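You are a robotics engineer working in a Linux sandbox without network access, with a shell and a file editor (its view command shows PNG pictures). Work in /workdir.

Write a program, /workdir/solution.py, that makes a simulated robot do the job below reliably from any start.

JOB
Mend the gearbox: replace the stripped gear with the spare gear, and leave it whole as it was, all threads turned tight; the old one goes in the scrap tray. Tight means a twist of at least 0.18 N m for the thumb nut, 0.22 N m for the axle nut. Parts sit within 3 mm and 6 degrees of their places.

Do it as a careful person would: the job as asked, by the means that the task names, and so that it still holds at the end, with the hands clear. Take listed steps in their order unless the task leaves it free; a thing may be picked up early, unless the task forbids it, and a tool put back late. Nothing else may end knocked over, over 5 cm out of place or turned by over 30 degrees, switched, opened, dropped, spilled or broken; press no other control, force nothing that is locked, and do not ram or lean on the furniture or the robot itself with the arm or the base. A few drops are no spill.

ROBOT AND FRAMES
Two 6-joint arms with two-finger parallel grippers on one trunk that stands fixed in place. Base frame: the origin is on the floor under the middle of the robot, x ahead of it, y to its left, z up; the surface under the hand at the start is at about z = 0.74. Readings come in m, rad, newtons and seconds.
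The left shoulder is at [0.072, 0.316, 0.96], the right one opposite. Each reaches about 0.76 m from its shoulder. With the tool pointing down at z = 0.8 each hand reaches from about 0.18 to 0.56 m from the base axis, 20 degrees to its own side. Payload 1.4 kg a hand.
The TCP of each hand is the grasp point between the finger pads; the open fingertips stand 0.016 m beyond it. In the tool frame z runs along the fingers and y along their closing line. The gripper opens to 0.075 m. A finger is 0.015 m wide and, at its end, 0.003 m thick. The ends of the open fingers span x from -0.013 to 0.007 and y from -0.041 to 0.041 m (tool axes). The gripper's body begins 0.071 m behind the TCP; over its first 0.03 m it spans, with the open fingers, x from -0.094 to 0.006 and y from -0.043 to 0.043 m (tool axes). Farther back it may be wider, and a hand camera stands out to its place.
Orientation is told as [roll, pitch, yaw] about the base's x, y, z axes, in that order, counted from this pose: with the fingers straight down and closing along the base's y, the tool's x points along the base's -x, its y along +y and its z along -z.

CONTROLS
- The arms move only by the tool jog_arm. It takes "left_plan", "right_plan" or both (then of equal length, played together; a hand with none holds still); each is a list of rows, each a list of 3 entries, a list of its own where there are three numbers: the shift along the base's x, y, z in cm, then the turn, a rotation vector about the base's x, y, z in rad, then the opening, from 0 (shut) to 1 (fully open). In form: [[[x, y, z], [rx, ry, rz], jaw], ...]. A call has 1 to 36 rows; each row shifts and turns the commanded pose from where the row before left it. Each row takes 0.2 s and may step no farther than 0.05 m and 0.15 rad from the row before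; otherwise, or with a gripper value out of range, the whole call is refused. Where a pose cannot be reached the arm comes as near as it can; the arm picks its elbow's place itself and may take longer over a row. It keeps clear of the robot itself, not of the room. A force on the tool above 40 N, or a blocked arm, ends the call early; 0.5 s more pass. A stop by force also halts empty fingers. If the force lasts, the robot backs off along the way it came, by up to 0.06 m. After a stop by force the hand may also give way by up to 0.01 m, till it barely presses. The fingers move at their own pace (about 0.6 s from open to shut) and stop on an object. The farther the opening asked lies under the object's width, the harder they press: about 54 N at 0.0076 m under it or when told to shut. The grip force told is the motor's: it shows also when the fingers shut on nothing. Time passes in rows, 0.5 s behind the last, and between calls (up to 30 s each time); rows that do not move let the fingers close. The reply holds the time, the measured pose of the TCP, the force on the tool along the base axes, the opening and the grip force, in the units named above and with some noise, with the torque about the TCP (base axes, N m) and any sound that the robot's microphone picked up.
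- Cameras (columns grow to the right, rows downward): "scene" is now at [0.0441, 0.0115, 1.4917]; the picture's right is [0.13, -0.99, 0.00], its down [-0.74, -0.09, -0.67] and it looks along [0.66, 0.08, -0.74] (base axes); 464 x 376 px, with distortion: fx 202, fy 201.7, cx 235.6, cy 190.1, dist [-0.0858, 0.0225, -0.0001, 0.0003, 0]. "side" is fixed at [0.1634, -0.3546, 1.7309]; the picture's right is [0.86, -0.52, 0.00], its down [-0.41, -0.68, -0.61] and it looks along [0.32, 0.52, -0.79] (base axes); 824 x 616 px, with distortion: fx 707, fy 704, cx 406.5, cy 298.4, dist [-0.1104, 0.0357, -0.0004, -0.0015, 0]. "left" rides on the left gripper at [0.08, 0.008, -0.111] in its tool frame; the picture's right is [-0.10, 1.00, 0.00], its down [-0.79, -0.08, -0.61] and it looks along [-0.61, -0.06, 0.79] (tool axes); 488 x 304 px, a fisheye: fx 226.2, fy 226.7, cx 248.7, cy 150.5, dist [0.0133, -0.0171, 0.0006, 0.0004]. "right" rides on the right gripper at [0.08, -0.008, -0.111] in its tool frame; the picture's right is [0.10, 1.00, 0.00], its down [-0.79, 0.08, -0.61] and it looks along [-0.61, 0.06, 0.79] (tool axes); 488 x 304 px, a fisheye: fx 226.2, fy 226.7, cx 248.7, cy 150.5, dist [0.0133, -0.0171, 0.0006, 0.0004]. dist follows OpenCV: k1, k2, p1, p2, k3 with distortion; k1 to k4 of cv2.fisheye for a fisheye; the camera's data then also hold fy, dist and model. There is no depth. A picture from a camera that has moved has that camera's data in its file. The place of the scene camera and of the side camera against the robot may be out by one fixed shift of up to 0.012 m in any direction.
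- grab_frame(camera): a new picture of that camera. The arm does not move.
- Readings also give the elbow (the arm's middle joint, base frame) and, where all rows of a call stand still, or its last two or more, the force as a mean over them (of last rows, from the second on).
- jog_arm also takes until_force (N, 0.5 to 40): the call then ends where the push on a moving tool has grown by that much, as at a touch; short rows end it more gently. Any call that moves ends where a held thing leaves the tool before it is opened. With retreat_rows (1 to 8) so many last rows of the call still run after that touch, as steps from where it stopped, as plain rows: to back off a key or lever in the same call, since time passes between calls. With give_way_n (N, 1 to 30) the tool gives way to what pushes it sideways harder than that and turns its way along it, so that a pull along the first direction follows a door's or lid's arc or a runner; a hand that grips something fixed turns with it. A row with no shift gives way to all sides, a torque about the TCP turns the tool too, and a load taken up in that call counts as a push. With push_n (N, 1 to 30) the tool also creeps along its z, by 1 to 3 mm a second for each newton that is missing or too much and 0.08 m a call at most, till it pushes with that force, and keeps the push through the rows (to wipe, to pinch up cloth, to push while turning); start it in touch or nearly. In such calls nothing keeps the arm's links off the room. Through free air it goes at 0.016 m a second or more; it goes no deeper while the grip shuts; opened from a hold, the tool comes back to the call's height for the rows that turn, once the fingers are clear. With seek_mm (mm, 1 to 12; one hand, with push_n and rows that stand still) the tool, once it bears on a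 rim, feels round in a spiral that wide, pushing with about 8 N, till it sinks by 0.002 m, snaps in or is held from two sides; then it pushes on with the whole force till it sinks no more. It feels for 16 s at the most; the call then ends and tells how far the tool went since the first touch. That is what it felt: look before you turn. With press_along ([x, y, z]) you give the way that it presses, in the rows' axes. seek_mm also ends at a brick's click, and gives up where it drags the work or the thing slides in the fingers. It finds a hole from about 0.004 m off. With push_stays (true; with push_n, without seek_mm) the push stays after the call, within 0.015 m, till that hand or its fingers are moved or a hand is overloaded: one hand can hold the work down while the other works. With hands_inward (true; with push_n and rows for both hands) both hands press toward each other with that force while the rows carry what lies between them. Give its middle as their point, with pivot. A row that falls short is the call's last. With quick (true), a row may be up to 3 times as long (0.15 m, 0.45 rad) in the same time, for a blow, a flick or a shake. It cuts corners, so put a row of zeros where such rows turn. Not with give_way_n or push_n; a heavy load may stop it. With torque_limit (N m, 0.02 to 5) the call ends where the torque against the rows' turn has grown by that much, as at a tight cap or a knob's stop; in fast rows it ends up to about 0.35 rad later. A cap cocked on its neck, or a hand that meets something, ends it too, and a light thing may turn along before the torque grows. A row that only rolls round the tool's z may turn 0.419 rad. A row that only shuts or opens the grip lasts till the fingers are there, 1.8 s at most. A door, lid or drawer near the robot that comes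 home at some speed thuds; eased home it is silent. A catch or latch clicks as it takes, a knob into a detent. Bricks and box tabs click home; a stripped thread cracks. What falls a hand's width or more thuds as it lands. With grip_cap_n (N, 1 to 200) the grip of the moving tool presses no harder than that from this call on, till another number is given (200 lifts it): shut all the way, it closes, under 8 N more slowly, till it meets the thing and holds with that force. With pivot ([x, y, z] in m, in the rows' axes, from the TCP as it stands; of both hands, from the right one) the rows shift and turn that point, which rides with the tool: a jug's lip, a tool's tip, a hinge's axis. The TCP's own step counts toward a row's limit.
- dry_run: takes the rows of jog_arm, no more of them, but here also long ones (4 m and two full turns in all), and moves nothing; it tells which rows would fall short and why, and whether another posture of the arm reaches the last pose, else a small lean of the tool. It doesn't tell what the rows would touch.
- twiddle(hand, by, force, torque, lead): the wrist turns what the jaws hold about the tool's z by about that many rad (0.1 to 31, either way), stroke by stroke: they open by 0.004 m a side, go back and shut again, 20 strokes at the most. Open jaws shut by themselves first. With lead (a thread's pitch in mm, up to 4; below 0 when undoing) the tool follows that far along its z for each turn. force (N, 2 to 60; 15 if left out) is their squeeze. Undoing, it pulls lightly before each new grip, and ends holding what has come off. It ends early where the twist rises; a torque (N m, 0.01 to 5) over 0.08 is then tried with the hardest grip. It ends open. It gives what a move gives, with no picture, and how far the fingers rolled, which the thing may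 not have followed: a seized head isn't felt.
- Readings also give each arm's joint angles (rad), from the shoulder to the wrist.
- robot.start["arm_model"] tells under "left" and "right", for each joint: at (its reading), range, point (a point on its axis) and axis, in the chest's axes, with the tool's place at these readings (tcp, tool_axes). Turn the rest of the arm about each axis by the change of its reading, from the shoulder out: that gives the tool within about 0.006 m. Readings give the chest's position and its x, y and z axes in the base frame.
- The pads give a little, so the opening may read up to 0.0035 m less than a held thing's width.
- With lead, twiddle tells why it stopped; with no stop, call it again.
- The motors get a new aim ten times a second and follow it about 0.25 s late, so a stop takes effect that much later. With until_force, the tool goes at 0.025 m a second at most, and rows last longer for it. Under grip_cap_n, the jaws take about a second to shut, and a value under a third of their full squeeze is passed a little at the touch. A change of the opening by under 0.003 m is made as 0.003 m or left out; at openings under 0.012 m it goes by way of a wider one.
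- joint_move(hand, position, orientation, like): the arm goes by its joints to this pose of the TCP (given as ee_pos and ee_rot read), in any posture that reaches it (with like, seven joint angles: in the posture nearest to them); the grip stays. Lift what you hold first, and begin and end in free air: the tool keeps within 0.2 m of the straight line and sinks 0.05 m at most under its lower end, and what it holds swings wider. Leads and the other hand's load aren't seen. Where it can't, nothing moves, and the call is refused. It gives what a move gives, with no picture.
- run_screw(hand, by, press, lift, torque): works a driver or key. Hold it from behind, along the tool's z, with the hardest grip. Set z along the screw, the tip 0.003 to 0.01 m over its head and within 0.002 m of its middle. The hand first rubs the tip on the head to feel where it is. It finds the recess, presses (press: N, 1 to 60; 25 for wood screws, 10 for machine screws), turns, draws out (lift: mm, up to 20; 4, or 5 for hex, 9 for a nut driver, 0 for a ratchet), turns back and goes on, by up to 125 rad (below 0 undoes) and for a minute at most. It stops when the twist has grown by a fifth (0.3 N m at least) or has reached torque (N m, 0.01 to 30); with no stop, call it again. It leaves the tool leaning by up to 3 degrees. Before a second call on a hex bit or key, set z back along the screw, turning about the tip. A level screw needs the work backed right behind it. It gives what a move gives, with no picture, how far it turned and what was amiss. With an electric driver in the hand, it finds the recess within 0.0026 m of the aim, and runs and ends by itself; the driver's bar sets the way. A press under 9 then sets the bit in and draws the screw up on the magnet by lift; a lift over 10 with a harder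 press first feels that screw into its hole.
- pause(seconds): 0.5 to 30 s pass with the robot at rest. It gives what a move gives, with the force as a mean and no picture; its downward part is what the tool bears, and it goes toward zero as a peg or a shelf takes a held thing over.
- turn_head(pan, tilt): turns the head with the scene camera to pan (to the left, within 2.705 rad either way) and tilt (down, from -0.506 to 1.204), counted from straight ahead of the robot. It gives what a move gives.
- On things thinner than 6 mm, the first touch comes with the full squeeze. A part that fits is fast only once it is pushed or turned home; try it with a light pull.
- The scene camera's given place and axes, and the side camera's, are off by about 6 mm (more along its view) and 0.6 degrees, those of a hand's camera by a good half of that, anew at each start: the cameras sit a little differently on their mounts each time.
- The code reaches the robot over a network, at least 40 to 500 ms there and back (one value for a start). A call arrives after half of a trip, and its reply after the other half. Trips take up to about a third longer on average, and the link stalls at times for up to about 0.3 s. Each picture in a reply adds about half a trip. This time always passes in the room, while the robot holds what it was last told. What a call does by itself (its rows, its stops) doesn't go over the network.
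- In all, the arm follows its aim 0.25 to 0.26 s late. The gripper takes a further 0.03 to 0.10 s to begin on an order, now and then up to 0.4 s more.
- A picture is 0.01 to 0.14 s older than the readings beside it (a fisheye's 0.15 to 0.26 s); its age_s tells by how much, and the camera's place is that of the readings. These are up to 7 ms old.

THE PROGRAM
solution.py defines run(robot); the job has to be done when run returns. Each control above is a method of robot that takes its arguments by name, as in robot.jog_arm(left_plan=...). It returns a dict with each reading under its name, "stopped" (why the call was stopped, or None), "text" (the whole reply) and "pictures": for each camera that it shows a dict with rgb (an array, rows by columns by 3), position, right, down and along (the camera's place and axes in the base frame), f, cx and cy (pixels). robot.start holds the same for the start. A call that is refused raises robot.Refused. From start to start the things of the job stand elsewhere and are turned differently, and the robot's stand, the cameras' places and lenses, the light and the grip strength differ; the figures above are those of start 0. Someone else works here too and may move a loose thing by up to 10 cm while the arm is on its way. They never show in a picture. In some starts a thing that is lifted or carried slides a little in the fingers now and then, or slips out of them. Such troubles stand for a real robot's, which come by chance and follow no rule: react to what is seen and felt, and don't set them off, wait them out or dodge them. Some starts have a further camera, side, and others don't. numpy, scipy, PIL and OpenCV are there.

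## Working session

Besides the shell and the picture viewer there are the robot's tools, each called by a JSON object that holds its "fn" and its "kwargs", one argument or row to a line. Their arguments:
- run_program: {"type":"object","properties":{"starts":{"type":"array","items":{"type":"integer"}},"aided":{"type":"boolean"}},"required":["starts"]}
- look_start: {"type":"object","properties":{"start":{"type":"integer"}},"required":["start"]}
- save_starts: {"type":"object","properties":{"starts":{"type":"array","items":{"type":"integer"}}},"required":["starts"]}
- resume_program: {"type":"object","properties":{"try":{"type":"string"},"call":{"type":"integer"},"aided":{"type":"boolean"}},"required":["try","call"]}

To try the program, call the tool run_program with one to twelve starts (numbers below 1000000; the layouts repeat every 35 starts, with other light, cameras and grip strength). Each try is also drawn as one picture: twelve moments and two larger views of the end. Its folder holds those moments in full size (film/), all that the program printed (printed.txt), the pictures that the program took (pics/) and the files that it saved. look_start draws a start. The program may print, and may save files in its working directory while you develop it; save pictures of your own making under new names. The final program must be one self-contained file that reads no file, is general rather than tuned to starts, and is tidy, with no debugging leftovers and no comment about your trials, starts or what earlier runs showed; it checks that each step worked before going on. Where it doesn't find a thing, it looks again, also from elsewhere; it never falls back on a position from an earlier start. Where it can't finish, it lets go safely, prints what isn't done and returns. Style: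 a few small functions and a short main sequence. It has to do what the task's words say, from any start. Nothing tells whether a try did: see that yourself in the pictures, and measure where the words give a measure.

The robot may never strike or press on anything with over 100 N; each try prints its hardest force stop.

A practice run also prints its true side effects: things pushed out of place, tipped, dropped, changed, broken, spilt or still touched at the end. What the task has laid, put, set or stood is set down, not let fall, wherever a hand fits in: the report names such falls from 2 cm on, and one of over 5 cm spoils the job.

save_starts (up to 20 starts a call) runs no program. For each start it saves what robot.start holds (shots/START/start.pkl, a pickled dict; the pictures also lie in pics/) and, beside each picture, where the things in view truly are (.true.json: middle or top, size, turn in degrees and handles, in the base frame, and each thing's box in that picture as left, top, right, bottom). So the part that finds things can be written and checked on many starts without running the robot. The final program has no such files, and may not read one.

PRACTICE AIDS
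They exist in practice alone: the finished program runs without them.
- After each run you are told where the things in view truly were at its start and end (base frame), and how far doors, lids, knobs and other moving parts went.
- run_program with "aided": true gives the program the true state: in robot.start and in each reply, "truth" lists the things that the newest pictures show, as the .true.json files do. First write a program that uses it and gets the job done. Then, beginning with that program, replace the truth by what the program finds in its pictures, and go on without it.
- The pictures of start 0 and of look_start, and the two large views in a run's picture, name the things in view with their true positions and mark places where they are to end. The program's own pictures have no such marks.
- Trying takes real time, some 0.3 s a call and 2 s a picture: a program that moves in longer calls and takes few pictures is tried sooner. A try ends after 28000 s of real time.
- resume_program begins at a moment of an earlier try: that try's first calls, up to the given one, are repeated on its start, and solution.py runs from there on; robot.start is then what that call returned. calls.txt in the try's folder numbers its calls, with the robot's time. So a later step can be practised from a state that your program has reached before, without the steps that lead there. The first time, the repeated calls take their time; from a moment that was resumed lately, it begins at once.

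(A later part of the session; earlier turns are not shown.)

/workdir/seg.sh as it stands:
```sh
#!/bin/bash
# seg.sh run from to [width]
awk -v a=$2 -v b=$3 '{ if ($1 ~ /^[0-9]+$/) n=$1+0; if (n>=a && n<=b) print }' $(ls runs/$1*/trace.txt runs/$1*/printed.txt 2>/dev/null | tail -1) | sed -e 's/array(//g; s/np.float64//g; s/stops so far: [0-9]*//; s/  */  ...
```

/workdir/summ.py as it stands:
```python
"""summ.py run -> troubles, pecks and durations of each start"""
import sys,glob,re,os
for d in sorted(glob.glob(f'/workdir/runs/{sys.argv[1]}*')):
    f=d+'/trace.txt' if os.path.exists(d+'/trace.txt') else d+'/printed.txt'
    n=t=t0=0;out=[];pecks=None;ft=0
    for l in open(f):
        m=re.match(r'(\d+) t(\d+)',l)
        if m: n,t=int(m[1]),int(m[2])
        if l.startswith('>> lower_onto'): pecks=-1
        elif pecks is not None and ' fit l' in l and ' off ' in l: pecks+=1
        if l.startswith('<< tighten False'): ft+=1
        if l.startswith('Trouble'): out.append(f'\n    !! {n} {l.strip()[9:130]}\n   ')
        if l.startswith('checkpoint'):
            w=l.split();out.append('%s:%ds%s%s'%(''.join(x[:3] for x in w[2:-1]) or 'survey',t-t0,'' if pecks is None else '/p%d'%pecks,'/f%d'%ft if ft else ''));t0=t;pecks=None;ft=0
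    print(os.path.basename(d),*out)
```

```bash
cd /workdir; python3 summ.py 029 | cut -c1-330; ./seg.sh 029_start44 22 135 200
```

```text
029_start103 survey:60s axlnut:231s spa:35s whe:39s neathunut:224s farthunut:335s bri:37s outgea:37s 
    !! 440 the stripped gear was not found.
    
    !! 476 the stripped gear was not found.
    
    !! 512 the stripped gear was not found.
    
    !! 548 the stripped gear was not found.
    
    !! 584 the stripped gear was not found.
   
029_start105 survey:50s axlnut:243s spa:35s whe:40s neathunut:231s farthunut:361s bri:44s outgea:41s strgea:85s spagea:120s/p4 outgea:85s/p2 bri:61s/p1 farthunut:385s/p2 neathunut:285s/p1/f1 whe:56s/p1 spa:47s/p1 axlnut:265s/p1
029_start44 survey:59s axlnut:274s 
    !! 115 the spacer left the fingers.
    
    !! 161 the spacer was not found.
    
    !! 237 the spacer was not found.
    
    !! 304 the spacer was not found.
    
    !! 363 the spacer was not found.
   
029_start73 survey:50s axlnut:227s spa:36s whe:42s neathunut:225s farthunut:342s bri:40s outgea:47s 
    !! 446 the scrap tray was not found.
    strgea:260s spagea:67s/p1 outgea:76s/p1 bri:60s/p1 farthunut:345s/p1 neathunut:275s/p1/f1 whe:58s/p1 spa:57s/p1 axlnut:269s/p2
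029_start74 survey:49s axlnut:232s spa:36s whe:41s neathunut:247s farthunut:342s bri:39s 
    !! 370 the output gear left the fingers.
    outgea:68s strgea:89s spagea:100s/p2 outgea:72s/p1 bri:60s/p1 farthunut:365s/p1 neathunut:279s/p2 
    !! 915 the wheel does not go on.
    whe:271s/p1 spa:48s/p1 axlnut:275s/p1
029_start96 survey:47s axlnut:229s spa:37s whe:34s neathunut:248s farthunut:361s bri:36s outgea:47s strgea:77s 
    !! 602 the spare gear does not go on.
    spagea:358s/p5 outgea:109s/p4 bri:77s/p2 farthunut:392s/p3 
    !! 1057 the near thumb nut does not go on.
    neathunut:458s/p1/f1 whe:52s/p1 spa:57s/p2 axlnut:273s/p1
22 t45 fit l err [1.7 -4.7 -1.2 27.4 13.1 -47.6] box 0.74 
22 t45 fit l err [1.7 -4.6 -1.2 27.3 13. -47.8] box 0.74 
23 t50 move l tcp [-38.4 -164.5 224.4] yaw 13 miss [1.6 -4.5 24.4] F [-1. 0.8 -1.5] w 75.0 
25 t51 fit l err [1.5 -2.5 -0.2 25.5 17.3 -37.6] box 0.7 
25 t51 fit l err [1.3 -2.5 -0.2 25.5 17. -37.9] box 0.7 
26 t59 move l tcp [-245.2 99.4 232.6] yaw -0 miss [1. -0.6 2.6] F [1.9 -2.1 1.6] w 75.0 
checkpoint survey 29
 real time 04:28:49
>> put_aside axle nut
30 t70 move l tcp [0.5 0.5 197.5] yaw -115 miss [-0.1 -0.7 -0.2] F [-5.9 2.4 -1.5] w 58.0 
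31 t72 move l tcp [0.4 0.3 184.9] yaw -115 miss [-0.2 -1. -1. ] F [0.8 -0.2 1.3] w 58.0 
33 t73 fit l err [3.8 -6.8 -0.5 17.4 11.2 -36.6] box 0.67 
34 t77 move l tcp [0.7 2. 159.1] yaw -116 miss [0.1 0.7 -1.8] F [5.2 -1.9 0.5] w 58.0 
35 stroke yaw 89 rise -1.0 h 0.7 nut [-0.5 0.5 15.7] F [-5.3 2.2 -0.3] Mz -0.05 w 37.2 [(892.0, 115.0)]
38 t95 fit l err [3.3 -8.1 0.2 19.6 4.3 -41.6] box 0.65 
39 t98 nudge [-2.8 -1.9] tcp [-0.2 1.1 164.1] yaw -115
41 stroke yaw 90 rise 0.2 h 1.4 nut [-2. 1. 21.5] F [-8.3 2.7 0.2] Mz -0.05 w 36.3 [(893.0, -38.0)]
44 t118 fit l err [3.7 -6.4 -1.5 24.4 6. -39.1] box 0.67 
45 t120 move l tcp [0.4 1.3 162.2] yaw -115 miss [-0.2 0.1 -0.1] F [-3.8 1.8 -1.8] w 58.3 
46 stroke yaw 89 rise 1.5 h 2.1 nut [0.7 2.3 19.7] F [3.7 0.1 -0.2] Mz -0.09 w 37.6 [(893.0, 167.0)]
49 t139 fit l err [3.5 -5.7 -0. 22.6 6.7 -35.8] box 0.67 
50 t142 move l tcp [0.4 2.9 161.1] yaw -115 miss [-0.2 1.6 -1.9] F [5. -2. 0.4] w 57.6 
51 stroke yaw 90 rise -0.7 h 2.8 nut [2.1 2.1 15.4] F [-3.6 2.7 0.1] Mz -0.07 w 37.6 [(894.0, 12.0)]
54 t160 fit l err [3.2 -8.6 -0.2 19. 5. -43.1] box 0.66 
55 t163 move l tcp [-0. 0.4 164.6] yaw -115 miss [-0.6 -0.8 0.9] F [1.7 -1.4 0.2] w 57.6 
56 stroke yaw 89 rise 0.4 h 3.6 nut [-1.7 0.7 20. ] F [-1.8 0.8 -0.5] Mz -0.08 w 36.2 [(895.0, -144.0)]
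59 t181 fit l err [3.4 -8.7 -0.1 19.2 4.7 -42.1] box 0.65 
60 t184 nudge [-2.4 -3. ] tcp [0.8 0.4 167.2] yaw -115
62 stroke yaw 90 rise 0.2 h 4.3 nut [-2.4 1.2 22. ] F [-4.6 1. 0.5] Mz -0.08 w 37.4 [(895.0, 62.0)]
65 t203 fit l err [4. -5.9 -1.7 22.5 8. -37. ] box 0.67 
66 t206 nudge [-2. 1.3] tcp [3.4 1.5 166.3] yaw -115
67 t208 nudge [-2.8 -0.3] tcp [1.4 1.1 165.9] yaw -115
69 stroke yaw 90 rise 0.3 h 5.0 nut [1.4 1.7 19.3] F [-2.3 1.8 -0.1] Mz -0.06 w 37.7 [(896.0, -93.0)]
72 t227 fit l err [4.1 -5.7 -1.5 22.5 7. -36.9] box 0.67 
73 t230 move l tcp [0.7 1.7 164.8] yaw -115 miss [0.1 0.4 -1.1] F [-5.8 1.2 -1.3] w 57.7 
74 stroke yaw 90 rise 0.3 h 5.7 nut [2.8 2.4 17.2] F [0. 0.9 3.7] Mz -0.04 w 36.5 [(897.0, 111.0)]
77 t248 fit l err [3.3 -8.2 -0. 17.6 6.1 -40.7] box 0.67 
78 t251 move l tcp [0.2 1. 163.2] yaw -115 miss [-0.4 -0.2 -3.3] F [5.6 -2.5 1.3] w 57.5 
79 t252 move l tcp [0.6 0.6 164.9] yaw -115 miss [-0. -0.7 -1.6] F [-1.2 -0.6 -1.8] w 57.5 
80 stroke yaw 89 rise -1.1 h 6.4 nut [-2. 0.5 16. ] F [-0.5 0.5 3.8] Mz -0.03 w 37.1 [(898.0, -44.0)]
83 t271 fit l err [3.8 -9.2 -1.6 21.4 12.6 -46.4] box 0.66 
84 t274 move l tcp [-0.9 0.6 165.2] yaw -115 miss [-1.5 -0.6 -2.1] F [-1.1 -0.1 -0.8] w 58.1 
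85 stroke yaw 89 rise 1.3 h 7.1 nut [-3.5 0.5 18.2] F [0.2 -1.7 -2.4] Mz -0.07 w 37.8 [(898.0, 161.0)]
87 pull False rise 1.5 [1.1 -0.6 -6.3]
90 t296 fit l err [3.7 -5.8 0.2 22.5 6.4 -36.9] box 0.65 
91 t300 move l tcp [0.3 2. 165.5] yaw -115 miss [-0.3 0.8 -2.5] F [5.1 -1.1 0.4] w 57.8 
93 stroke yaw 90 rise -0.8 h 7.7 nut [-0.6 2.1 15.3] F [-4.1 1.4 0. ] Mz -0.06 w 36.8 [(899.0, 4.0)]
94 pull True rise 15.8 [-5.7 2.3 -1.2]
>> lift_off
95 t313 move l off [2.4 -0.1 25.4 6.7 3.3 -2714.2] miss [0.4 0.1 1.3] F [-5.7 2.1 -1.3] w 36.8 
>> park
96 t315 move l off [0.8 -0.7 29.9 6.6 -11.6 -2719.6] miss [-1.7 -0.4 -1.1] F [5.4 -2.5 1. ] w 36.8 
97 t319 move l at [380.9 179. 835.9] miss [1.1 -1. -0.8] F [0. 0.4 0.2] w 36.8 
98 t322 move l at [380.3 180.7 761.2] miss [0.3 0.7 -0.8] F [-0.1 -1.1 1.8] w 36.8 
100 t324 fit l err [4.2 -5.2 0.5 19.6 23.6 -33.5] box 0.56 axle nut 83/0.29 hand [-1. -0.1 16.9] [-190.9 -3.4] at [378.3 183.3 762. ] [([378., 184., 773.]), -20.0, 1)]
 hold axle nut 87/0.70 [0.4 0.1 15.3] [-155.2 -1.3] at [377.5 181.9 763.3] -165 [([378., 184., 773.]), -20.0, 1)]
>> set_down
101 t328 move l at [379.8 180.3 741.5] miss [-0.1 0.2 5.5] F [-1.9 2.8 9.6] w 36.7 
103 t331 grip 58 w 57.3 at [373.6 188.7 743. ] 
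104 t333 move l tcp [-133.9 41. 46. ] yaw 38 miss [-0.2 1.1 -0.3] F [0.4 -0.6 -1.8] w 57.7 
checkpoint put_aside axle nut 104
 real time 04:32:21 ('axle nut', [379.8, 180.3, 740. ]), [([380., 186., 749.]), -51.0, 0)])
>> put_aside spacer
105 t336 move l tcp [-134.1 42.2 121.2] yaw 38 miss [-0.2 1.2 -0.1] F [0.2 -0.3 -2. ] w 49.7 
106 t340 move l tcp [-0.4 0.2 188.8] yaw 81 miss [-0.4 0.2 0.2] F [-4.6 1.7 -1.3] w 49.7 
107 t342 move l tcp [0.8 -0.7 177.7] yaw 81 miss [0.8 -0.7 1.4] F [4.9 -0.9 0.9] w 49.7 
109 t344 fit l err [2.3 -5. -0.6 17.1 17.4 -30.9] box 0.76 
110 t347 move l tcp [0.1 -0.1 151.3] yaw 81 miss [0.1 -0.1 -0. ] F [1.3 0.3 0.6] w 49.7 
111 t349 grip 0 w 28.6 tcp [0.1 -0.2 151.1] yaw 81 
>> lift_off
112 t352 move l off [1.1 -1. 25.6 -3.5 -3.2 -1.3] miss [0.9 -0.9 0.5] F [-3.9 1.4 -1.4] w 28.6 
>> park
113 t354 move l off [0.7 -0.7 39.6 -2.8 0.7 -0.1] miss [-0.3 0.3 0.4] F [-6. 1.2 -1.2] w 28.6 
115 t358 move l tcp [-82.8 86.7 143.3] yaw 50 miss [3.6 -5.9 29.6] F [0.1 0.4 0.2] w 0.0 
Trouble: the spacer left the fingers.
>> free_hands
117 t361 grip 40 w 40.0 tcp [-82.9 86.6 143.3] yaw 50 
>> put_aside spacer
119 t364 move l tcp [-82.1 85.9 155.7] yaw 50 miss [0.8 -0.7 -0.9] F [-0.5 0. -2.1] w 75.0 
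120 t369 move l tcp [-40.4 -41.7 199.7] yaw -0 miss [-0.4 -1.7 -0.3] F [-5.2 1.8 -1.6] w 75.0 
>> height_on_pin spacer
122 t370 fit l err [1.4 -3.9 -1.1 24.6 11.1 -35.1] box 0.74 
<< height_on_pin None 
>> fetch spacer
124 t374 move l tcp [-19. 1.3 220.7] yaw 0 miss [1. 1.3 0.7] F [-6.9 2.1 -2.5] w 75.0 
126 t376 fit l err [1.3 -6.5 -0.9 24.7 11.6 -35.9] box 0.75 
128 t383 move l tcp [170.2 146.7 104.4] yaw -5 miss [3.4 -1.3 -0.6] F [1.5 -0.1 1.3] w 50.0 
129 t386 move l tcp [173.1 147.3 56.4] yaw -4 miss [6.4 -0.7 4.4] F [-0.6 0. 0.1] w 50.0 
>> sight spacer
131 t387 fit l err [1.3 -6.5 -0.9 24.7 11.6 -35.9] box None 
131 t387 fit l err [1.6 -7.1 0.5 23.9 11.6 -35.9] box None spacer 64/0.19 ([676.2, 297.2]), 0) [([460., 140., 744.]), 69.0, 0)]
131 t387 fit l err [1.4 -6.7 0.3 24.5 11.3 -35.9] box None spacer 64/0.20 ([675.8, 297.9]), 0) [([460., 140., 744.]), 69.0, 0)]
<< sight False 
132 t391 move l tcp [178.5 144.6 111.8] yaw -5 miss [5.6 -1.8 6.8] F [1.2 -0.5 -1.2] w 50.0 
133 t398 move l tcp [31. -82.9 199.1] yaw 69 miss [1. -2.9 -20.9] F [2.6 -0.6 1. ] w 50.0 
135 t399 fit l err [0.5 -2.8 -1.3 18.8 17.5 -31.4] box 0.76 
```

```bash
cd /workdir && wc -l src/*.py && ls runs | tail -20
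```

```text
  240 src/arm.py
  205 src/bench.py
  631 src/job.py
   81 src/parts.py
  406 src/vis.py
 1563 total
026_start36
026_start39
026_start41
026_start44
026_start60
027_start35
028_start103
028_start35
028_start39
028_start44
028_start60
028_start73
028_start84
028_start96
029_start103
029_start105
029_start44
029_start73
029_start74
029_start96
```

```bash
cd /workdir && cat src/vis.py src/parts.py
```

```text
from itertools import product

import cv2
import numpy as np
from scipy import ndimage
from scipy.spatial.transform import Rotation as Rot


# ---------------------------------------------------------------- poses

def rotation(vector):
    return cv2.Rodrigues(np.asarray(vector, float))[0]


def rotvec(R):
    return Rot.from_matrix(R).as_rotvec()


def pose(p=(0, 0, 0), R=np.eye(3)):
    T = np.eye(4)
    T[:3, :3], T[:3, 3] = R, p
    return T


def upright(p=(0, 0, 0), yaw=0.0):
    return pose(p, rotation([0, 0, yaw]))


def yaw_of(T):
    return np.arctan2(-T[0, 1], T[1, 1])


def apply(T, X):
    return X @ T[:3, :3].T + T[:3, 3]


def inv(T):
    return np.linalg.inv(T)


def norm(v):
    return np.linalg.norm(v, axis=-1)


def unit(v):
    return v / norm(v)[..., None]


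def twist(d, pivot):
    """The motion that shifts pivot by d[:3] and turns about it by d[3:]."""
    R = rotation(d[3:])
    return pose(pivot + d[:3] - R @ pivot, R)


def moved(T, d):
    return pose(T[:3, 3] + d[:3], rotation(d[3:]) @ T[:3, :3])


def difference(A, B):
    """The shift and turn that lead from pose B to pose A."""
    return np.r_[A[:3, 3] - B[:3, 3], rotvec(A[:3, :3] @ B[:3, :3].T)]


def raised(T, dz):
    return pose([0, 0, dz]) @ T


def wrapped(angle, period=2 * np.pi):
    return (angle + period / 2) % period - period / 2


def ramp(x, low, high):
    return np.clip((x - low) / (high - low), 0, 1)


# ---------------------------------------------------------------- pictures

TABLE_Z = 0.74
TABLE_RGB = np.array([105., 135., 155.])
TABLE, RED, YELLOW, BLUE, BLACK, METAL, WHITE, BROWN, BRASS, LIGHT, ANY = range(11)


def sample(image, uv):
    uv = uv.astype(np.float32)
    return cv2.remap(image, uv[..., 0], uv[..., 1], cv2.INTER_LINEAR, borderMode=cv2.BORDER_REPLICATE)


def table_colour(raw):
    px = cv2.GaussianBlur(raw, (0, 0), 2).reshape(-1, 3) + 1
    blue = np.log(px[:, 2] / px[:, 0])
    lit = px[:, 1] > 0.6 * np.percentile(px[:, 1], 75)
    top = np.percentile(blue[lit], 85)
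    return np.median(px[lit & (np.abs(blue - top) < 0.08)], 0)


def likeness(rgb):
    """How well each pixel fits each material, from 0 to 1."""
    r, g, b = np.log(np.moveaxis(np.maximum(rgb, 0), -1, 0) + 6)
    light, cool = np.exp(g), b - r
    red = ramp(r - g, 0.25, 0.55) * ramp(g - b, 0.7, 0.4)
    yellow = ramp(g - b, 0.3, 0.65) * ramp(r - g, 0.75, 0.5)
    blue = ramp(cool, 0.52, 0.75)
    table = ramp(cool, 0.12, 0.27) * ramp(cool, 0.68, 0.52) * ramp(light, 30, 60)
    plain = (1 - red) * (1 - yellow) * (1 - blue)
    black = ramp(light, 100, 65) * plain
    white = ramp(light, 40, 110) * ramp(cool, 0.3, 0.17) * plain
    brown = ramp(-cool, 0.1, 0.35) * (1 - red)
    brass = np.maximum(ramp(-cool, 0.05, 0.4) * ramp(r - g, 0.9, 0.55), 0.3 * black)
    metal, anything = 0.3 + 0.7 * plain, np.ones_like(r)
    return np.stack([table, red, yellow, blue, black, metal, white, brown, brass, 1 - black, anything], -1)


class View:
    """A picture, balanced on the table's colour, with its camera at pose T. free marks the usable pixels."""

    def __init__(self, pic):
        R = np.array([pic['right'], pic['down'], pic['along']]).T
        self.T = pose(pic['position'], Rot.from_matrix(R).as_matrix())
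        self.f, self.c = np.array([pic['f'], pic.get('fy', pic['f'])]), np.array([pic['cx'], pic['cy']])
        self.fisheye = pic.get('model') == 'fisheye'
        self.k = np.asarray(pic['dist'], float)[:4 if self.fisheye else 2]
        raw = pic['rgb'].astype(np.float32)
        self.size = np.array(raw.shape[1::-1])
        self.rgb = cv2.GaussianBlur((raw * (TABLE_RGB / table_colour(raw))).astype(np.float32), (0, 0), 0.6)
        self.dx, self.dy = (cv2.Scharr(self.rgb, cv2.CV_32F, *order) / 32 for order in ((1, 0), (0, 1)))
        self.likeness = likeness(self.rgb)
        v, u = np.indices(raw.shape[:2])
        lit = (cv2.GaussianBlur(raw.max(2), (0, 0), 2) > 8) | (np.hypot(u - self.c[0], v - self.c[1]) < 0.9 * self.f[0])
        self.free = cv2.erode(lit.astype(np.uint8), np.ones((9, 9), np.uint8))

    def bulge(self, a):
        return 1 + sum(k * np.minimum(a, 1.5) ** (2 * i + 2) for i, k in enumerate(self.k))

    def project(self, X):
        P = (X - self.T[:3, 3]) @ self.T[:3, :3]
        r = np.hypot(P[..., 0], P[..., 1]) + 1e-12
        a = np.arctan2(r, P[..., 2]) if self.fisheye else r / np.maximum(P[..., 2], 1e-3)
        return P[..., :2] * (a * self.bulge(a) / r)[..., None] * self.f + self.c

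    def rays(self, uv):
        m = (uv - self.c) / self.f
        a = d = norm(m) + 1e-12
        for _ in range(6):
            a = d / self.bulge(a)
        a = a if self.fisheye else np.arctan(a)
        return np.concatenate([m * (np.sin(a) / d)[..., None], np.cos(a)[..., None]], -1) @ self.T[:3, :3].T

    def pixels(self, uv):
        ij = np.clip(np.round(uv).astype(int), 0, self.size - 1)
        return ij[..., 1], ij[..., 0]

    def is_free(self, uv):
        return np.all((uv > 2) & (uv < self.size - 3), -1) & (self.free[self.pixels(uv)] > 0)


# ---------------------------------------------------------------- shapes

ANGLES = np.linspace(0, 2 * np.pi, 721)


def polar(radius):
    return np.c_[np.cos(ANGLES), np.sin(ANGLES)] * np.reshape(radius, (-1, 1))


def hexagon(flat):
    return flat / np.cos(wrapped(ANGLES, np.pi / 3))


def toothed(count, root, tip):
    return np.interp(np.abs(wrapped(ANGLES * count / (2 * np.pi), 1)), [0.115, 0.305], [tip, root])


def spaced(line, z, step):
    """Evenly spaced points along a level line at height z."""
    length = np.r_[0, np.cumsum(norm(np.diff(line, axis=0)))]
    even = np.linspace(0, length[-1], max(20, int(length[-1] / step)) + 1)
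    return np.c_[np.interp(even, length, line[:, 0]), np.interp(even, length, line[:, 1]), np.full(len(even), z)]


class Solid:
    """An upright box (size: a pair of half widths) or tube (size: its radius, or radii by angle), given in mm.

    edges names those that show well: top, bottom, sides and the rim of the hole."""

    def __init__(self, material, size, z0, z1, edges='tbs', x=0.0, y=0.0, yaw=0.0, bore=0.0):
        self.material, self.edges, self.T = material, edges, upright([x / 1e3, y / 1e3, 0], yaw)
        self.z, self.bore, self.size = np.array([z0, z1]) / 1e3, bore / 1e3, np.array(size) / 1e3
        self.is_box, self.is_round = self.size.size == 2, self.size.size == 1
        self.outline = self.size * [[1, 1], [-1, 1], [-1, -1], [1, -1], [1, 1]] if self.is_box else polar(self.size)
        self.radius = norm(self.outline).max()
        step = 0.002 if self.is_box or self.is_round else 0.0012
        self.rims = [spaced(self.outline, z, step) for z, key in zip(self.z, 'bt') if key in edges]
        self.rims += [spaced(polar(self.bore), self.z[1], step)] if 'h' in edges else []

    def hit(self, o, d):
        """The distance along each ray from o to this solid, both in the solid's frame."""
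        d = np.where(np.abs(d) < 1e-9, 1e-9, d)
        near, far = np.sort((self.z[:, None] - o[2]) / d[:, 2], 0)
        if self.is_box:
            for i in (0, 1):
                a, b = np.sort((np.array([-1, 1])[:, None] * self.size[i] - o[i]) / d[:, i], 0)
                near, far = np.maximum(near, a), np.minimum(far, b)
        else:
            flat = d[:, 0] ** 2 + d[:, 1] ** 2
            mid = -(d[:, :2] @ o[:2]) / flat
            off = o[:2] @ o[:2] - mid ** 2 * flat
            outer, inner = (np.sqrt(np.maximum(r ** 2 - off, 0) / flat) for r in (self.radius, self.bore))
            near, far = np.maximum(near, mid - outer), np.minimum(far, mid + outer)
            near = np.where(np.abs(near - mid) < inner, mid + inner, near)
        near = np.where((near < far) & (near > 0), near, np.inf)
        if not self.is_box and not self.is_round:
            i = np.flatnonzero(np.isfinite(near))
            t = near[i] + (far[i] - near[i]) * np.linspace(0, 1, 10)[:, None] ** 2
            x, y = o[0] + t * d[i, 0], o[1] + t * d[i, 1]
            inside = np.hypot(x, y) < np.interp(np.arctan2(-y, -x) + np.pi, ANGLES, self.size)
            near[i] = np.where(inside, t, np.inf).min(0)
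        return near

    def lines(self, o):
        """Polylines along the edges that may show from o."""
        if 's' not in self.edges:
            return self.rims
        bearing = unit(self.outline - o[:2]) @ [-o[1], o[0]]
        levels = max(4, int(np.ptp(self.z) / 0.002))
        return self.rims + [np.linspace(np.r_[c, self.z[0]], np.r_[c, self.z[1]], levels)
                            for c in self.outline[[bearing.argmin(), bearing.argmax()]]]


def placed(parts):
    return [(solid, part.T @ solid.T) for part in parts for solid in part.solids]


def cast(parts, origin, rays):
    """The distance to, and the material of, the first solid along each ray."""
    depth, material = np.full(len(rays), np.inf), np.full(len(rays), TABLE)
    for solid, T in placed(parts):
        to = apply(T, np.array([0, 0, solid.z.mean()])) - origin
        close = np.flatnonzero((rays @ to) ** 2 > to @ to - solid.radius ** 2 - np.ptp(solid.z) ** 2 / 4)
        if len(close):
            t = solid.hit((origin - T[:3, 3]) @ T[:3, :3], rays[close] @ T[:3, :3])
            material[close[t < depth[close]]] = solid.material
            depth[close] = np.minimum(depth[close], t)
    return depth, material


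# ---------------------------------------------------------------- laying shapes on a picture's edges

def normals(view, X, along):
    """Normals of edge points in the picture, and how many pixels of edge each point stands for."""
    tangent = (view.project(X + 0.05 * along) - view.project(X)) * 20
    return unit(tangent[:, ::-1] * [-1, 1] + 1e-9), norm(tangent)


def visible_edges(view, parts, others):
    """The parts' edge points that show: places, normals, materials either side, weights and owners."""
    eye = view.T[:3, 3]
    lines = [(i, apply(T, line)) for i, part in enumerate(parts) for solid, T in placed([part])
             for line in solid.lines((eye - T[:3, 3]) @ T[:3, :3])]
    X, along = np.vstack([(l[1:] + l[:-1]) / 2 for _, l in lines]), np.vstack([np.diff(l, axis=0) for _, l in lines])
    owner = np.concatenate([np.full(len(l) - 1, i) for i, l in lines])
    uv, (normal, length) = view.project(X), normals(view, X, along)
    i = np.flatnonzero(view.is_free(uv + 2 * normal) & view.is_free(uv - 2 * normal))
    i = i[cast(parts + others, eye, unit(X[i] - eye))[0] > norm(X[i] - eye) - 0.0012]
    sides = np.array([cast(parts + others, eye, view.rays(uv[i] + s * normal[i]))[1] for s in (-1.8, 1.8)])
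    weight = np.minimum(length[i] / 2.5, 1) * np.where(sides[0] == sides[1], 0.4, 1)
    return X[i], normal[i], sides, weight, owner[i]


def find_edges(view, X, normal, sides, reach):
    """The best few edges in the picture across each point: their offsets in pixels, and their scores."""
    s = np.arange(-reach - 2, reach + 2.1, 0.5)
    grid = view.project(X)[:, None] + s[None, :, None] * normal[:, None]
    dx, dy = sample(view.dx, grid), sample(view.dy, grid)
    across = norm(dx * normal[:, :1, None] + dy * normal[:, 1:, None])
    total = np.sqrt((dx ** 2 + dy ** 2).sum(2)) + 1e-3
    free = view.is_free(grid)
    fit = [view.likeness[(*view.pixels(grid), material[:, None])] * free for material in sides]
    here = across[:, 4:-4]
    score = (here >= across[:, 3:-5]) * (here > across[:, 5:-3]) * ramp(here, 2, 14) * (across / total)[:, 4:-4] ** 4
    score *= (0.05 + fit[0][:, :-8]) * (0.05 + fit[1][:, 8:]) * free[:, 4:-4]
    before, after = across[:, 2:-6], across[:, 6:-2]
    offset = s[4:-4] + np.clip(0.5 * (after - before) / np.maximum(2 * here - before - after, 1e-3), -0.5, 0.5)
    best = np.argsort(-score, 1)[:, :4]
    return np.take_along_axis(offset, best, 1), np.take_along_axis(score, best, 1)


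def jacobian(view, X, normal, pivot):
    uv = view.project(X)
    G = np.stack([((view.project(X + 1e-5 * e) - uv) * normal).sum(1) for e in np.eye(3)], 1) / 1e-5
    return np.hstack([G, np.cross(X - pivot, G)])


def match(offset, score, predicted, sigma):
    """How surely each point has an edge near its predicted offset, and where that is."""
    p = score * np.exp(-0.5 * ((offset - predicted[:, None]) / sigma) ** 2)
    total = p.sum(1) + 1e-12
    return total / (total + 0.1), (p * offset).sum(1) / total


def settle(J, edges, weight, slack, so_far, reach):
    """The step that lays the points on the edges found, trusting ever nearer ones only; and how surely each lies."""
    step = np.zeros(len(slack))
    for sigma in np.repeat(np.geomspace(reach / 2, 0.6, 6), 3):
        sure, target = match(*edges, J @ step, sigma)
        Jw = J.T * sure * weight / (sigma ** 2 + 1)
        step = np.linalg.solve(Jw @ J + np.diag(slack ** -2), Jw @ target - so_far / slack ** 2)
    return step, sure


def align(view, parts, others, pivot, slack, reach=(8, 3, 2), held=None):
    """Move the camera (about pivot) and the parts, each within its slack, till the parts' edges lie on the picture's.

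    Notes in each part how much of its edges should show and what share of these was found."""
    if not parts:
        return
    slack = np.concatenate([slack] + [part.slack for part in parts]) + 1e-6
    so_far = np.zeros(len(slack))
    for part in parts:
        part.shown = part.found = 0.0
    for r in reach:
        X, normal, sides, weight, owner = visible_edges(view, parts, others)
        if len(X) < 8:
            return
        J = np.zeros((len(X), 1 + len(parts), 6))
        J[:, 0] = -jacobian(view, X, normal, pivot) * np.array([part is not held for part in parts])[owner, None]
        J[range(len(X)), 1 + owner] = jacobian(view, X, normal, np.array([part.T[:3, 3] for part in parts])[owner])
        step, sure = settle(J.reshape(len(X), -1), find_edges(view, X, normal, sides, r), weight, slack, so_far, r)
        so_far += step
        shake = twist(step[:6], pivot)
        view.T = shake @ view.T
        for i, (part, d) in enumerate(zip(parts, step[6:].reshape(-1, 6))):
            part.T = shake @ moved(part.T, d) if part is held else moved(part.T, d)
            part.shown = weight[owner == i].sum()
            part.found = (sure * weight)[owner == i].sum() / (part.shown + 1)


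def swivelled(view, parts):
    """The camera's pose, panned and tilted to where the parts best cover their own colours in the picture."""
    eye, rays = view.T[:3, 3], view.rays(np.argwhere(view.free[::4, ::4])[:, ::-1] * 4.0)
    material = cast(parts, eye, rays)[1]
    rays, material = rays[material != TABLE], material[material != TABLE]
    evidence = view.likeness * (1 - view.likeness[..., :1])
    turns = [rotation(view.T[:3, :2] @ angles) for angles in product(np.linspace(-0.14, 0.14, 29), repeat=2)]
    R = max(turns, key=lambda R: evidence[(*view.pixels(view.project(eye + rays @ R)), material)].sum())
    return pose(eye, R @ view.T[:3, :3])


def agreement(view, part, others):
    """The share of a part's edges that the picture has where the part is thought to be."""
    X, normal, sides, weight, _ = visible_edges(view, [part], others)
    if len(X) < 8:
        return 0.0
    return match(*find_edges(view, X, normal, sides, 2), np.zeros(len(X)), 1.0)[0] @ weight / (weight.sum() + 1)


def find_turn(view, part, others):
    """Turn a part about its axis to where its teeth, lobes or holes fit the picture best."""
    step = np.pi if part.is_long else 0.0015 / part.radius
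    start, turns, scores = part.T, wrapped(np.arange(0, part.period - 1e-6, step), part.period), []
    for turn in turns:
        part.T = start @ upright(yaw=turn)
        scores.append(agreement(view, part, others))
    part.T = start @ upright(yaw=turns[np.argmax(scores)]) if scores else start


# ---------------------------------------------------------------- finding things

STEP = 0.003


def square(half):
    n = int(half / STEP)
    return np.moveaxis(np.mgrid[-n:n + 1, -n:n + 1], 0, -1) * STEP


def footprint(part, yaw):
    """The part's materials as seen from above, the cells that show it, and a ring of cells around it."""
    gap = 0.003 + np.ptp(part.solids[0].z) / 2
    cells, known = square(part.radius + gap + 0.012), part.T
    part.T = upright(yaw=yaw)
    rays = unit(np.insert(cells.reshape(-1, 2), 2, -10.0, 1))
    material = cast([part], np.array([0, 0, 10.0]), rays)[1].reshape(cells.shape[:2])
    part.T, away = known, ndimage.distance_transform_edt(~ndimage.binary_fill_holes(material != TABLE)) * STEP
    return material, material != TABLE, (away > gap) & (away < gap + 0.01)


def likely_poses(view, part, centre, span, others, backdrop=TABLE):
    """Scores and upright poses, level with centre and within span of it, where the picture looks most like the part."""
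    middle, eye = part.solids[0].z.mean() + 0.003, view.T[:3, 3]
    grid = np.insert(square(span + part.radius), 2, middle, 2) + centre
    uv, hidden = view.project(grid), np.isfinite(cast(others, eye, unit(grid - eye).reshape(-1, 3))[0])
    free = (view.is_free(uv) & ~hidden.reshape(grid.shape[:2])).astype(np.float32)
    like = view.likeness[view.pixels(uv)] * free[..., None]
    like[..., 1:ANY] *= 1 - like[..., :1]
    total = lambda image, cells: cv2.filter2D(image, -1, cells.astype(np.float32), borderType=cv2.BORDER_CONSTANT)
    yaws, scores = np.arange(16 if part.is_long else 1) * np.pi / 16, []
    for yaw in yaws:
        material, inside, ring = footprint(part, yaw)
        fit = sum(total(like[..., m], material == m) for m in np.unique(material[inside]))
        around = total(like[..., backdrop], ring) / (total(free, ring) * 0.8 + ring.sum() * 0.2)
        scores.append(fit / (total(free, inside) * 0.6 + inside.sum() * 0.4) * around ** 2)
    best, turn = np.max(scores, 0), yaws[np.argmax(scores, 0)]
    peaks = np.argwhere((best == ndimage.maximum_filter(best, 15)) & (best > 0.12))
    peaks = [tuple(ij) for ij in peaks if all(norm(grid[tuple(ij)][:2] - p.T[:2, 3]) > 0.02 for p in others)]
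    peaks = sorted(peaks, key=lambda ij: -best[ij])[:3]
    return [(best[ij], upright(grid[ij] - [0, 0, middle], turn[ij])) for ij in peaks]
from vis import *


# ---------------------------------------------------------------- the things of the job (sizes in mm)

class Part:
    """A rigid thing. T is its pose, slack how far that may be out, period the turn after which it looks the same.

    seat is its place in the gearbox (y, z, yaw in degrees); grip is how it is held there: the height of the TCP
    over its foot, its width between the fingers, the opening to come with and the hand's yaw in degrees.
    clear is the height of the pin it goes over; mesh names the part that sets its turn, with the ratio;
    thread is a nut's pitch, its length of thread and the span of yaws, in degrees, that leave the hand room."""

    def __init__(self, name, solids, period=0, seat=(0, 0, 0), grip=(0, 0, 0, 0), clear=0, mesh=None,
                 thread=(0, 0, 0, 0), weight=0.4):
        self.name, self.solids, self.period, self.weight = name, solids, np.radians(period), weight
        self.seat = upright([0, seat[0] / 1e3, seat[1] / 1e3], np.radians(seat[2]))
        self.grip_z, self.width, self.opening = np.array(grip[:3]) / 1e3
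        self.hand_yaw, self.clear = np.radians(grip[3]), clear / 1e3
        self.mesh, self.pitch, self.run, self.sweep = mesh, thread[0] / 1e3, thread[1] / 1e3, thread[2:]
        self.radius = max(solid.radius + norm(solid.T[:3, 3]) for solid in solids)
        self.height, self.is_long = max(solid.z[1] for solid in solids), period >= 180
        self.T, self.slack, self.shown, self.found = None, np.zeros(6), 0.0, 0.0
        self.lean, self.span = 0.0, None


PIN_Y, PINION_Y, STUDS_Y, BRIDGE_Y = -42.9, -83.2, (47.7, -113.0), -32.6


def frame_solids():
    """What never comes off, with the origin on the table under the axle."""
    solids = [Solid(METAL, (36.9, 93.9), 22, 28.9, 't', y=-32.5),
              Solid(BRASS, 10.8, 28.9, 48), Solid(METAL, 5.85, 48, 132.7), Solid(METAL, 3.75, 132.7, 152.4, 'ts'),
              Solid(BRASS, 9, 28.9, 31, 'tb', y=PIN_Y), Solid(METAL, 3.65, 31, 71.1, y=PIN_Y)]
    for foot, leg, screw in ((-131.8, -121, -136.7), (66.3, 56, 71.4)):
        solids += [Solid(BLACK, (34.7, 15), 0, 1.6, 't', y=foot), Solid(BLACK, (34.7, 5), 0, 22, '', y=leg)]
        solids += [Solid(METAL, 3.7, 2, 3, 't', x, screw) for x in (-21.8, 21.8)]
    for y in STUDS_Y:
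        solids += [Solid(BRASS, hexagon(6.26), 28.9, 64, y=y, yaw=0.54), Solid(METAL, 2.9, 64, 84, 'ts', y=y)]
    return solids


def gear(name, material):
    return Part(name, [Solid(material, toothed(20, 22.3, 27.3), 0, 11.5, 't'),
                       Solid(material, toothed(10, 9.55, 14.6), 11.5, 28.7, 'th', bore=4.2)],
                36, (PIN_Y, 32, -90), (32, 27, 48, -54), 71, ('pinion', -12 / 20))


def thumb_nut(name, y, sweep):
    return Part(name, [Solid(BRASS, 13.06, 4.7, 15, 'tbsh', bore=3.1), Solid(BRASS, 7, 0, 4.7, '')],
                0, (y, 74, 0), (20, 25, 41, 0), 84, thread=(1, 6.2, *sweep))


def make_parts():
    holes = [Solid(ANY, r, 10, 10.05, 't', y=y - BRIDGE_Y)
             for r, y in ((13.7, 0), (4.9, PIN_Y), (3.3, STUDS_Y[0]), (3.3, STUDS_Y[1]))]
    spokes = [Solid(YELLOW, (2.8, 44.8), 4, 20.4, 't', yaw=k * np.pi / 3) for k in range(3)]
    rounded = (np.abs(polar(1) / [65, 55]) ** 11).sum(1) ** (-1 / 11)
    parts = [
        Part('frame', frame_solids()),
        Part('pinion', [Solid(BRASS, toothed(12, 12, 16.7), 0, 11.9, 't'), Solid(METAL, 3.6, 11.9, 12.4, 't')],
             30, (PINION_Y, 32, 15)),
        gear('stripped gear', BROWN),
        gear('spare gear', WHITE),
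        Part('output gear', [Solid(METAL, toothed(24, 27, 31.8), 0, 10.6, 't', yaw=np.pi / 24),
                             Solid(BLACK, 12.74, 10.6, 48),
                             Solid(BLACK, hexagon(9.36), 48, 77.1, 'tsh', yaw=np.pi / 2, bore=6.5)],
             60, (0, 48, 0), (44, 24.5, 45, 90), 152.4, ('spare gear', -10 / 24), weight=1.3),
        Part('bridge', [Solid(RED, (20.9, 94.2), 0.7, 10)] + holes,
             360, (BRIDGE_Y, 64, 0), (17, 41, 62, -90), 152.4, weight=1.6),
        thumb_nut('near thumb nut', STUDS_Y[1], (-100, 100)),
        thumb_nut('far thumb nut', STUDS_Y[0], (40, 115)),
        Part('wheel', [Solid(YELLOW, 48.9, 0, 24.4, 'th', bore=44.8), Solid(BLACK, 59.85, 6, 20.5, bore=48.9),
                       Solid(YELLOW, 18.8, 0, 36.5, 'ts'), Solid(ANY, hexagon(9.92), 36.5, 36.55, 't', yaw=np.pi / 2)]
             + spokes, 60, (0, 96, 0), (41, 37, 56, -90), 152.4, ('output gear', 1), weight=2.0),
        Part('spacer', [Solid(METAL, 14.78, 0, 9, 'tbsh', bore=4.76)], 0, (0, 133.3, 0), (18, 29, 50, 90), 152.4),
        Part('axle nut', [Solid(BLUE, 18 + 1.7 * np.cos(5 * ANGLES), 5.7, 18.7, 'tb'), Solid(BLUE, 10, 0, 5.7, ''),
                          Solid(BRASS, 5.8, 0, 18.75, 'th', bore=4.2)],
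             72, (0, 142, -18), (19, 36, 58, 0), 152.4, thread=(1.25, 7.7, -115, 115)),
        Part('tray', [Solid(RED, rounded, 0, 28)], 180)]
    return {part.name: part for part in parts}
```

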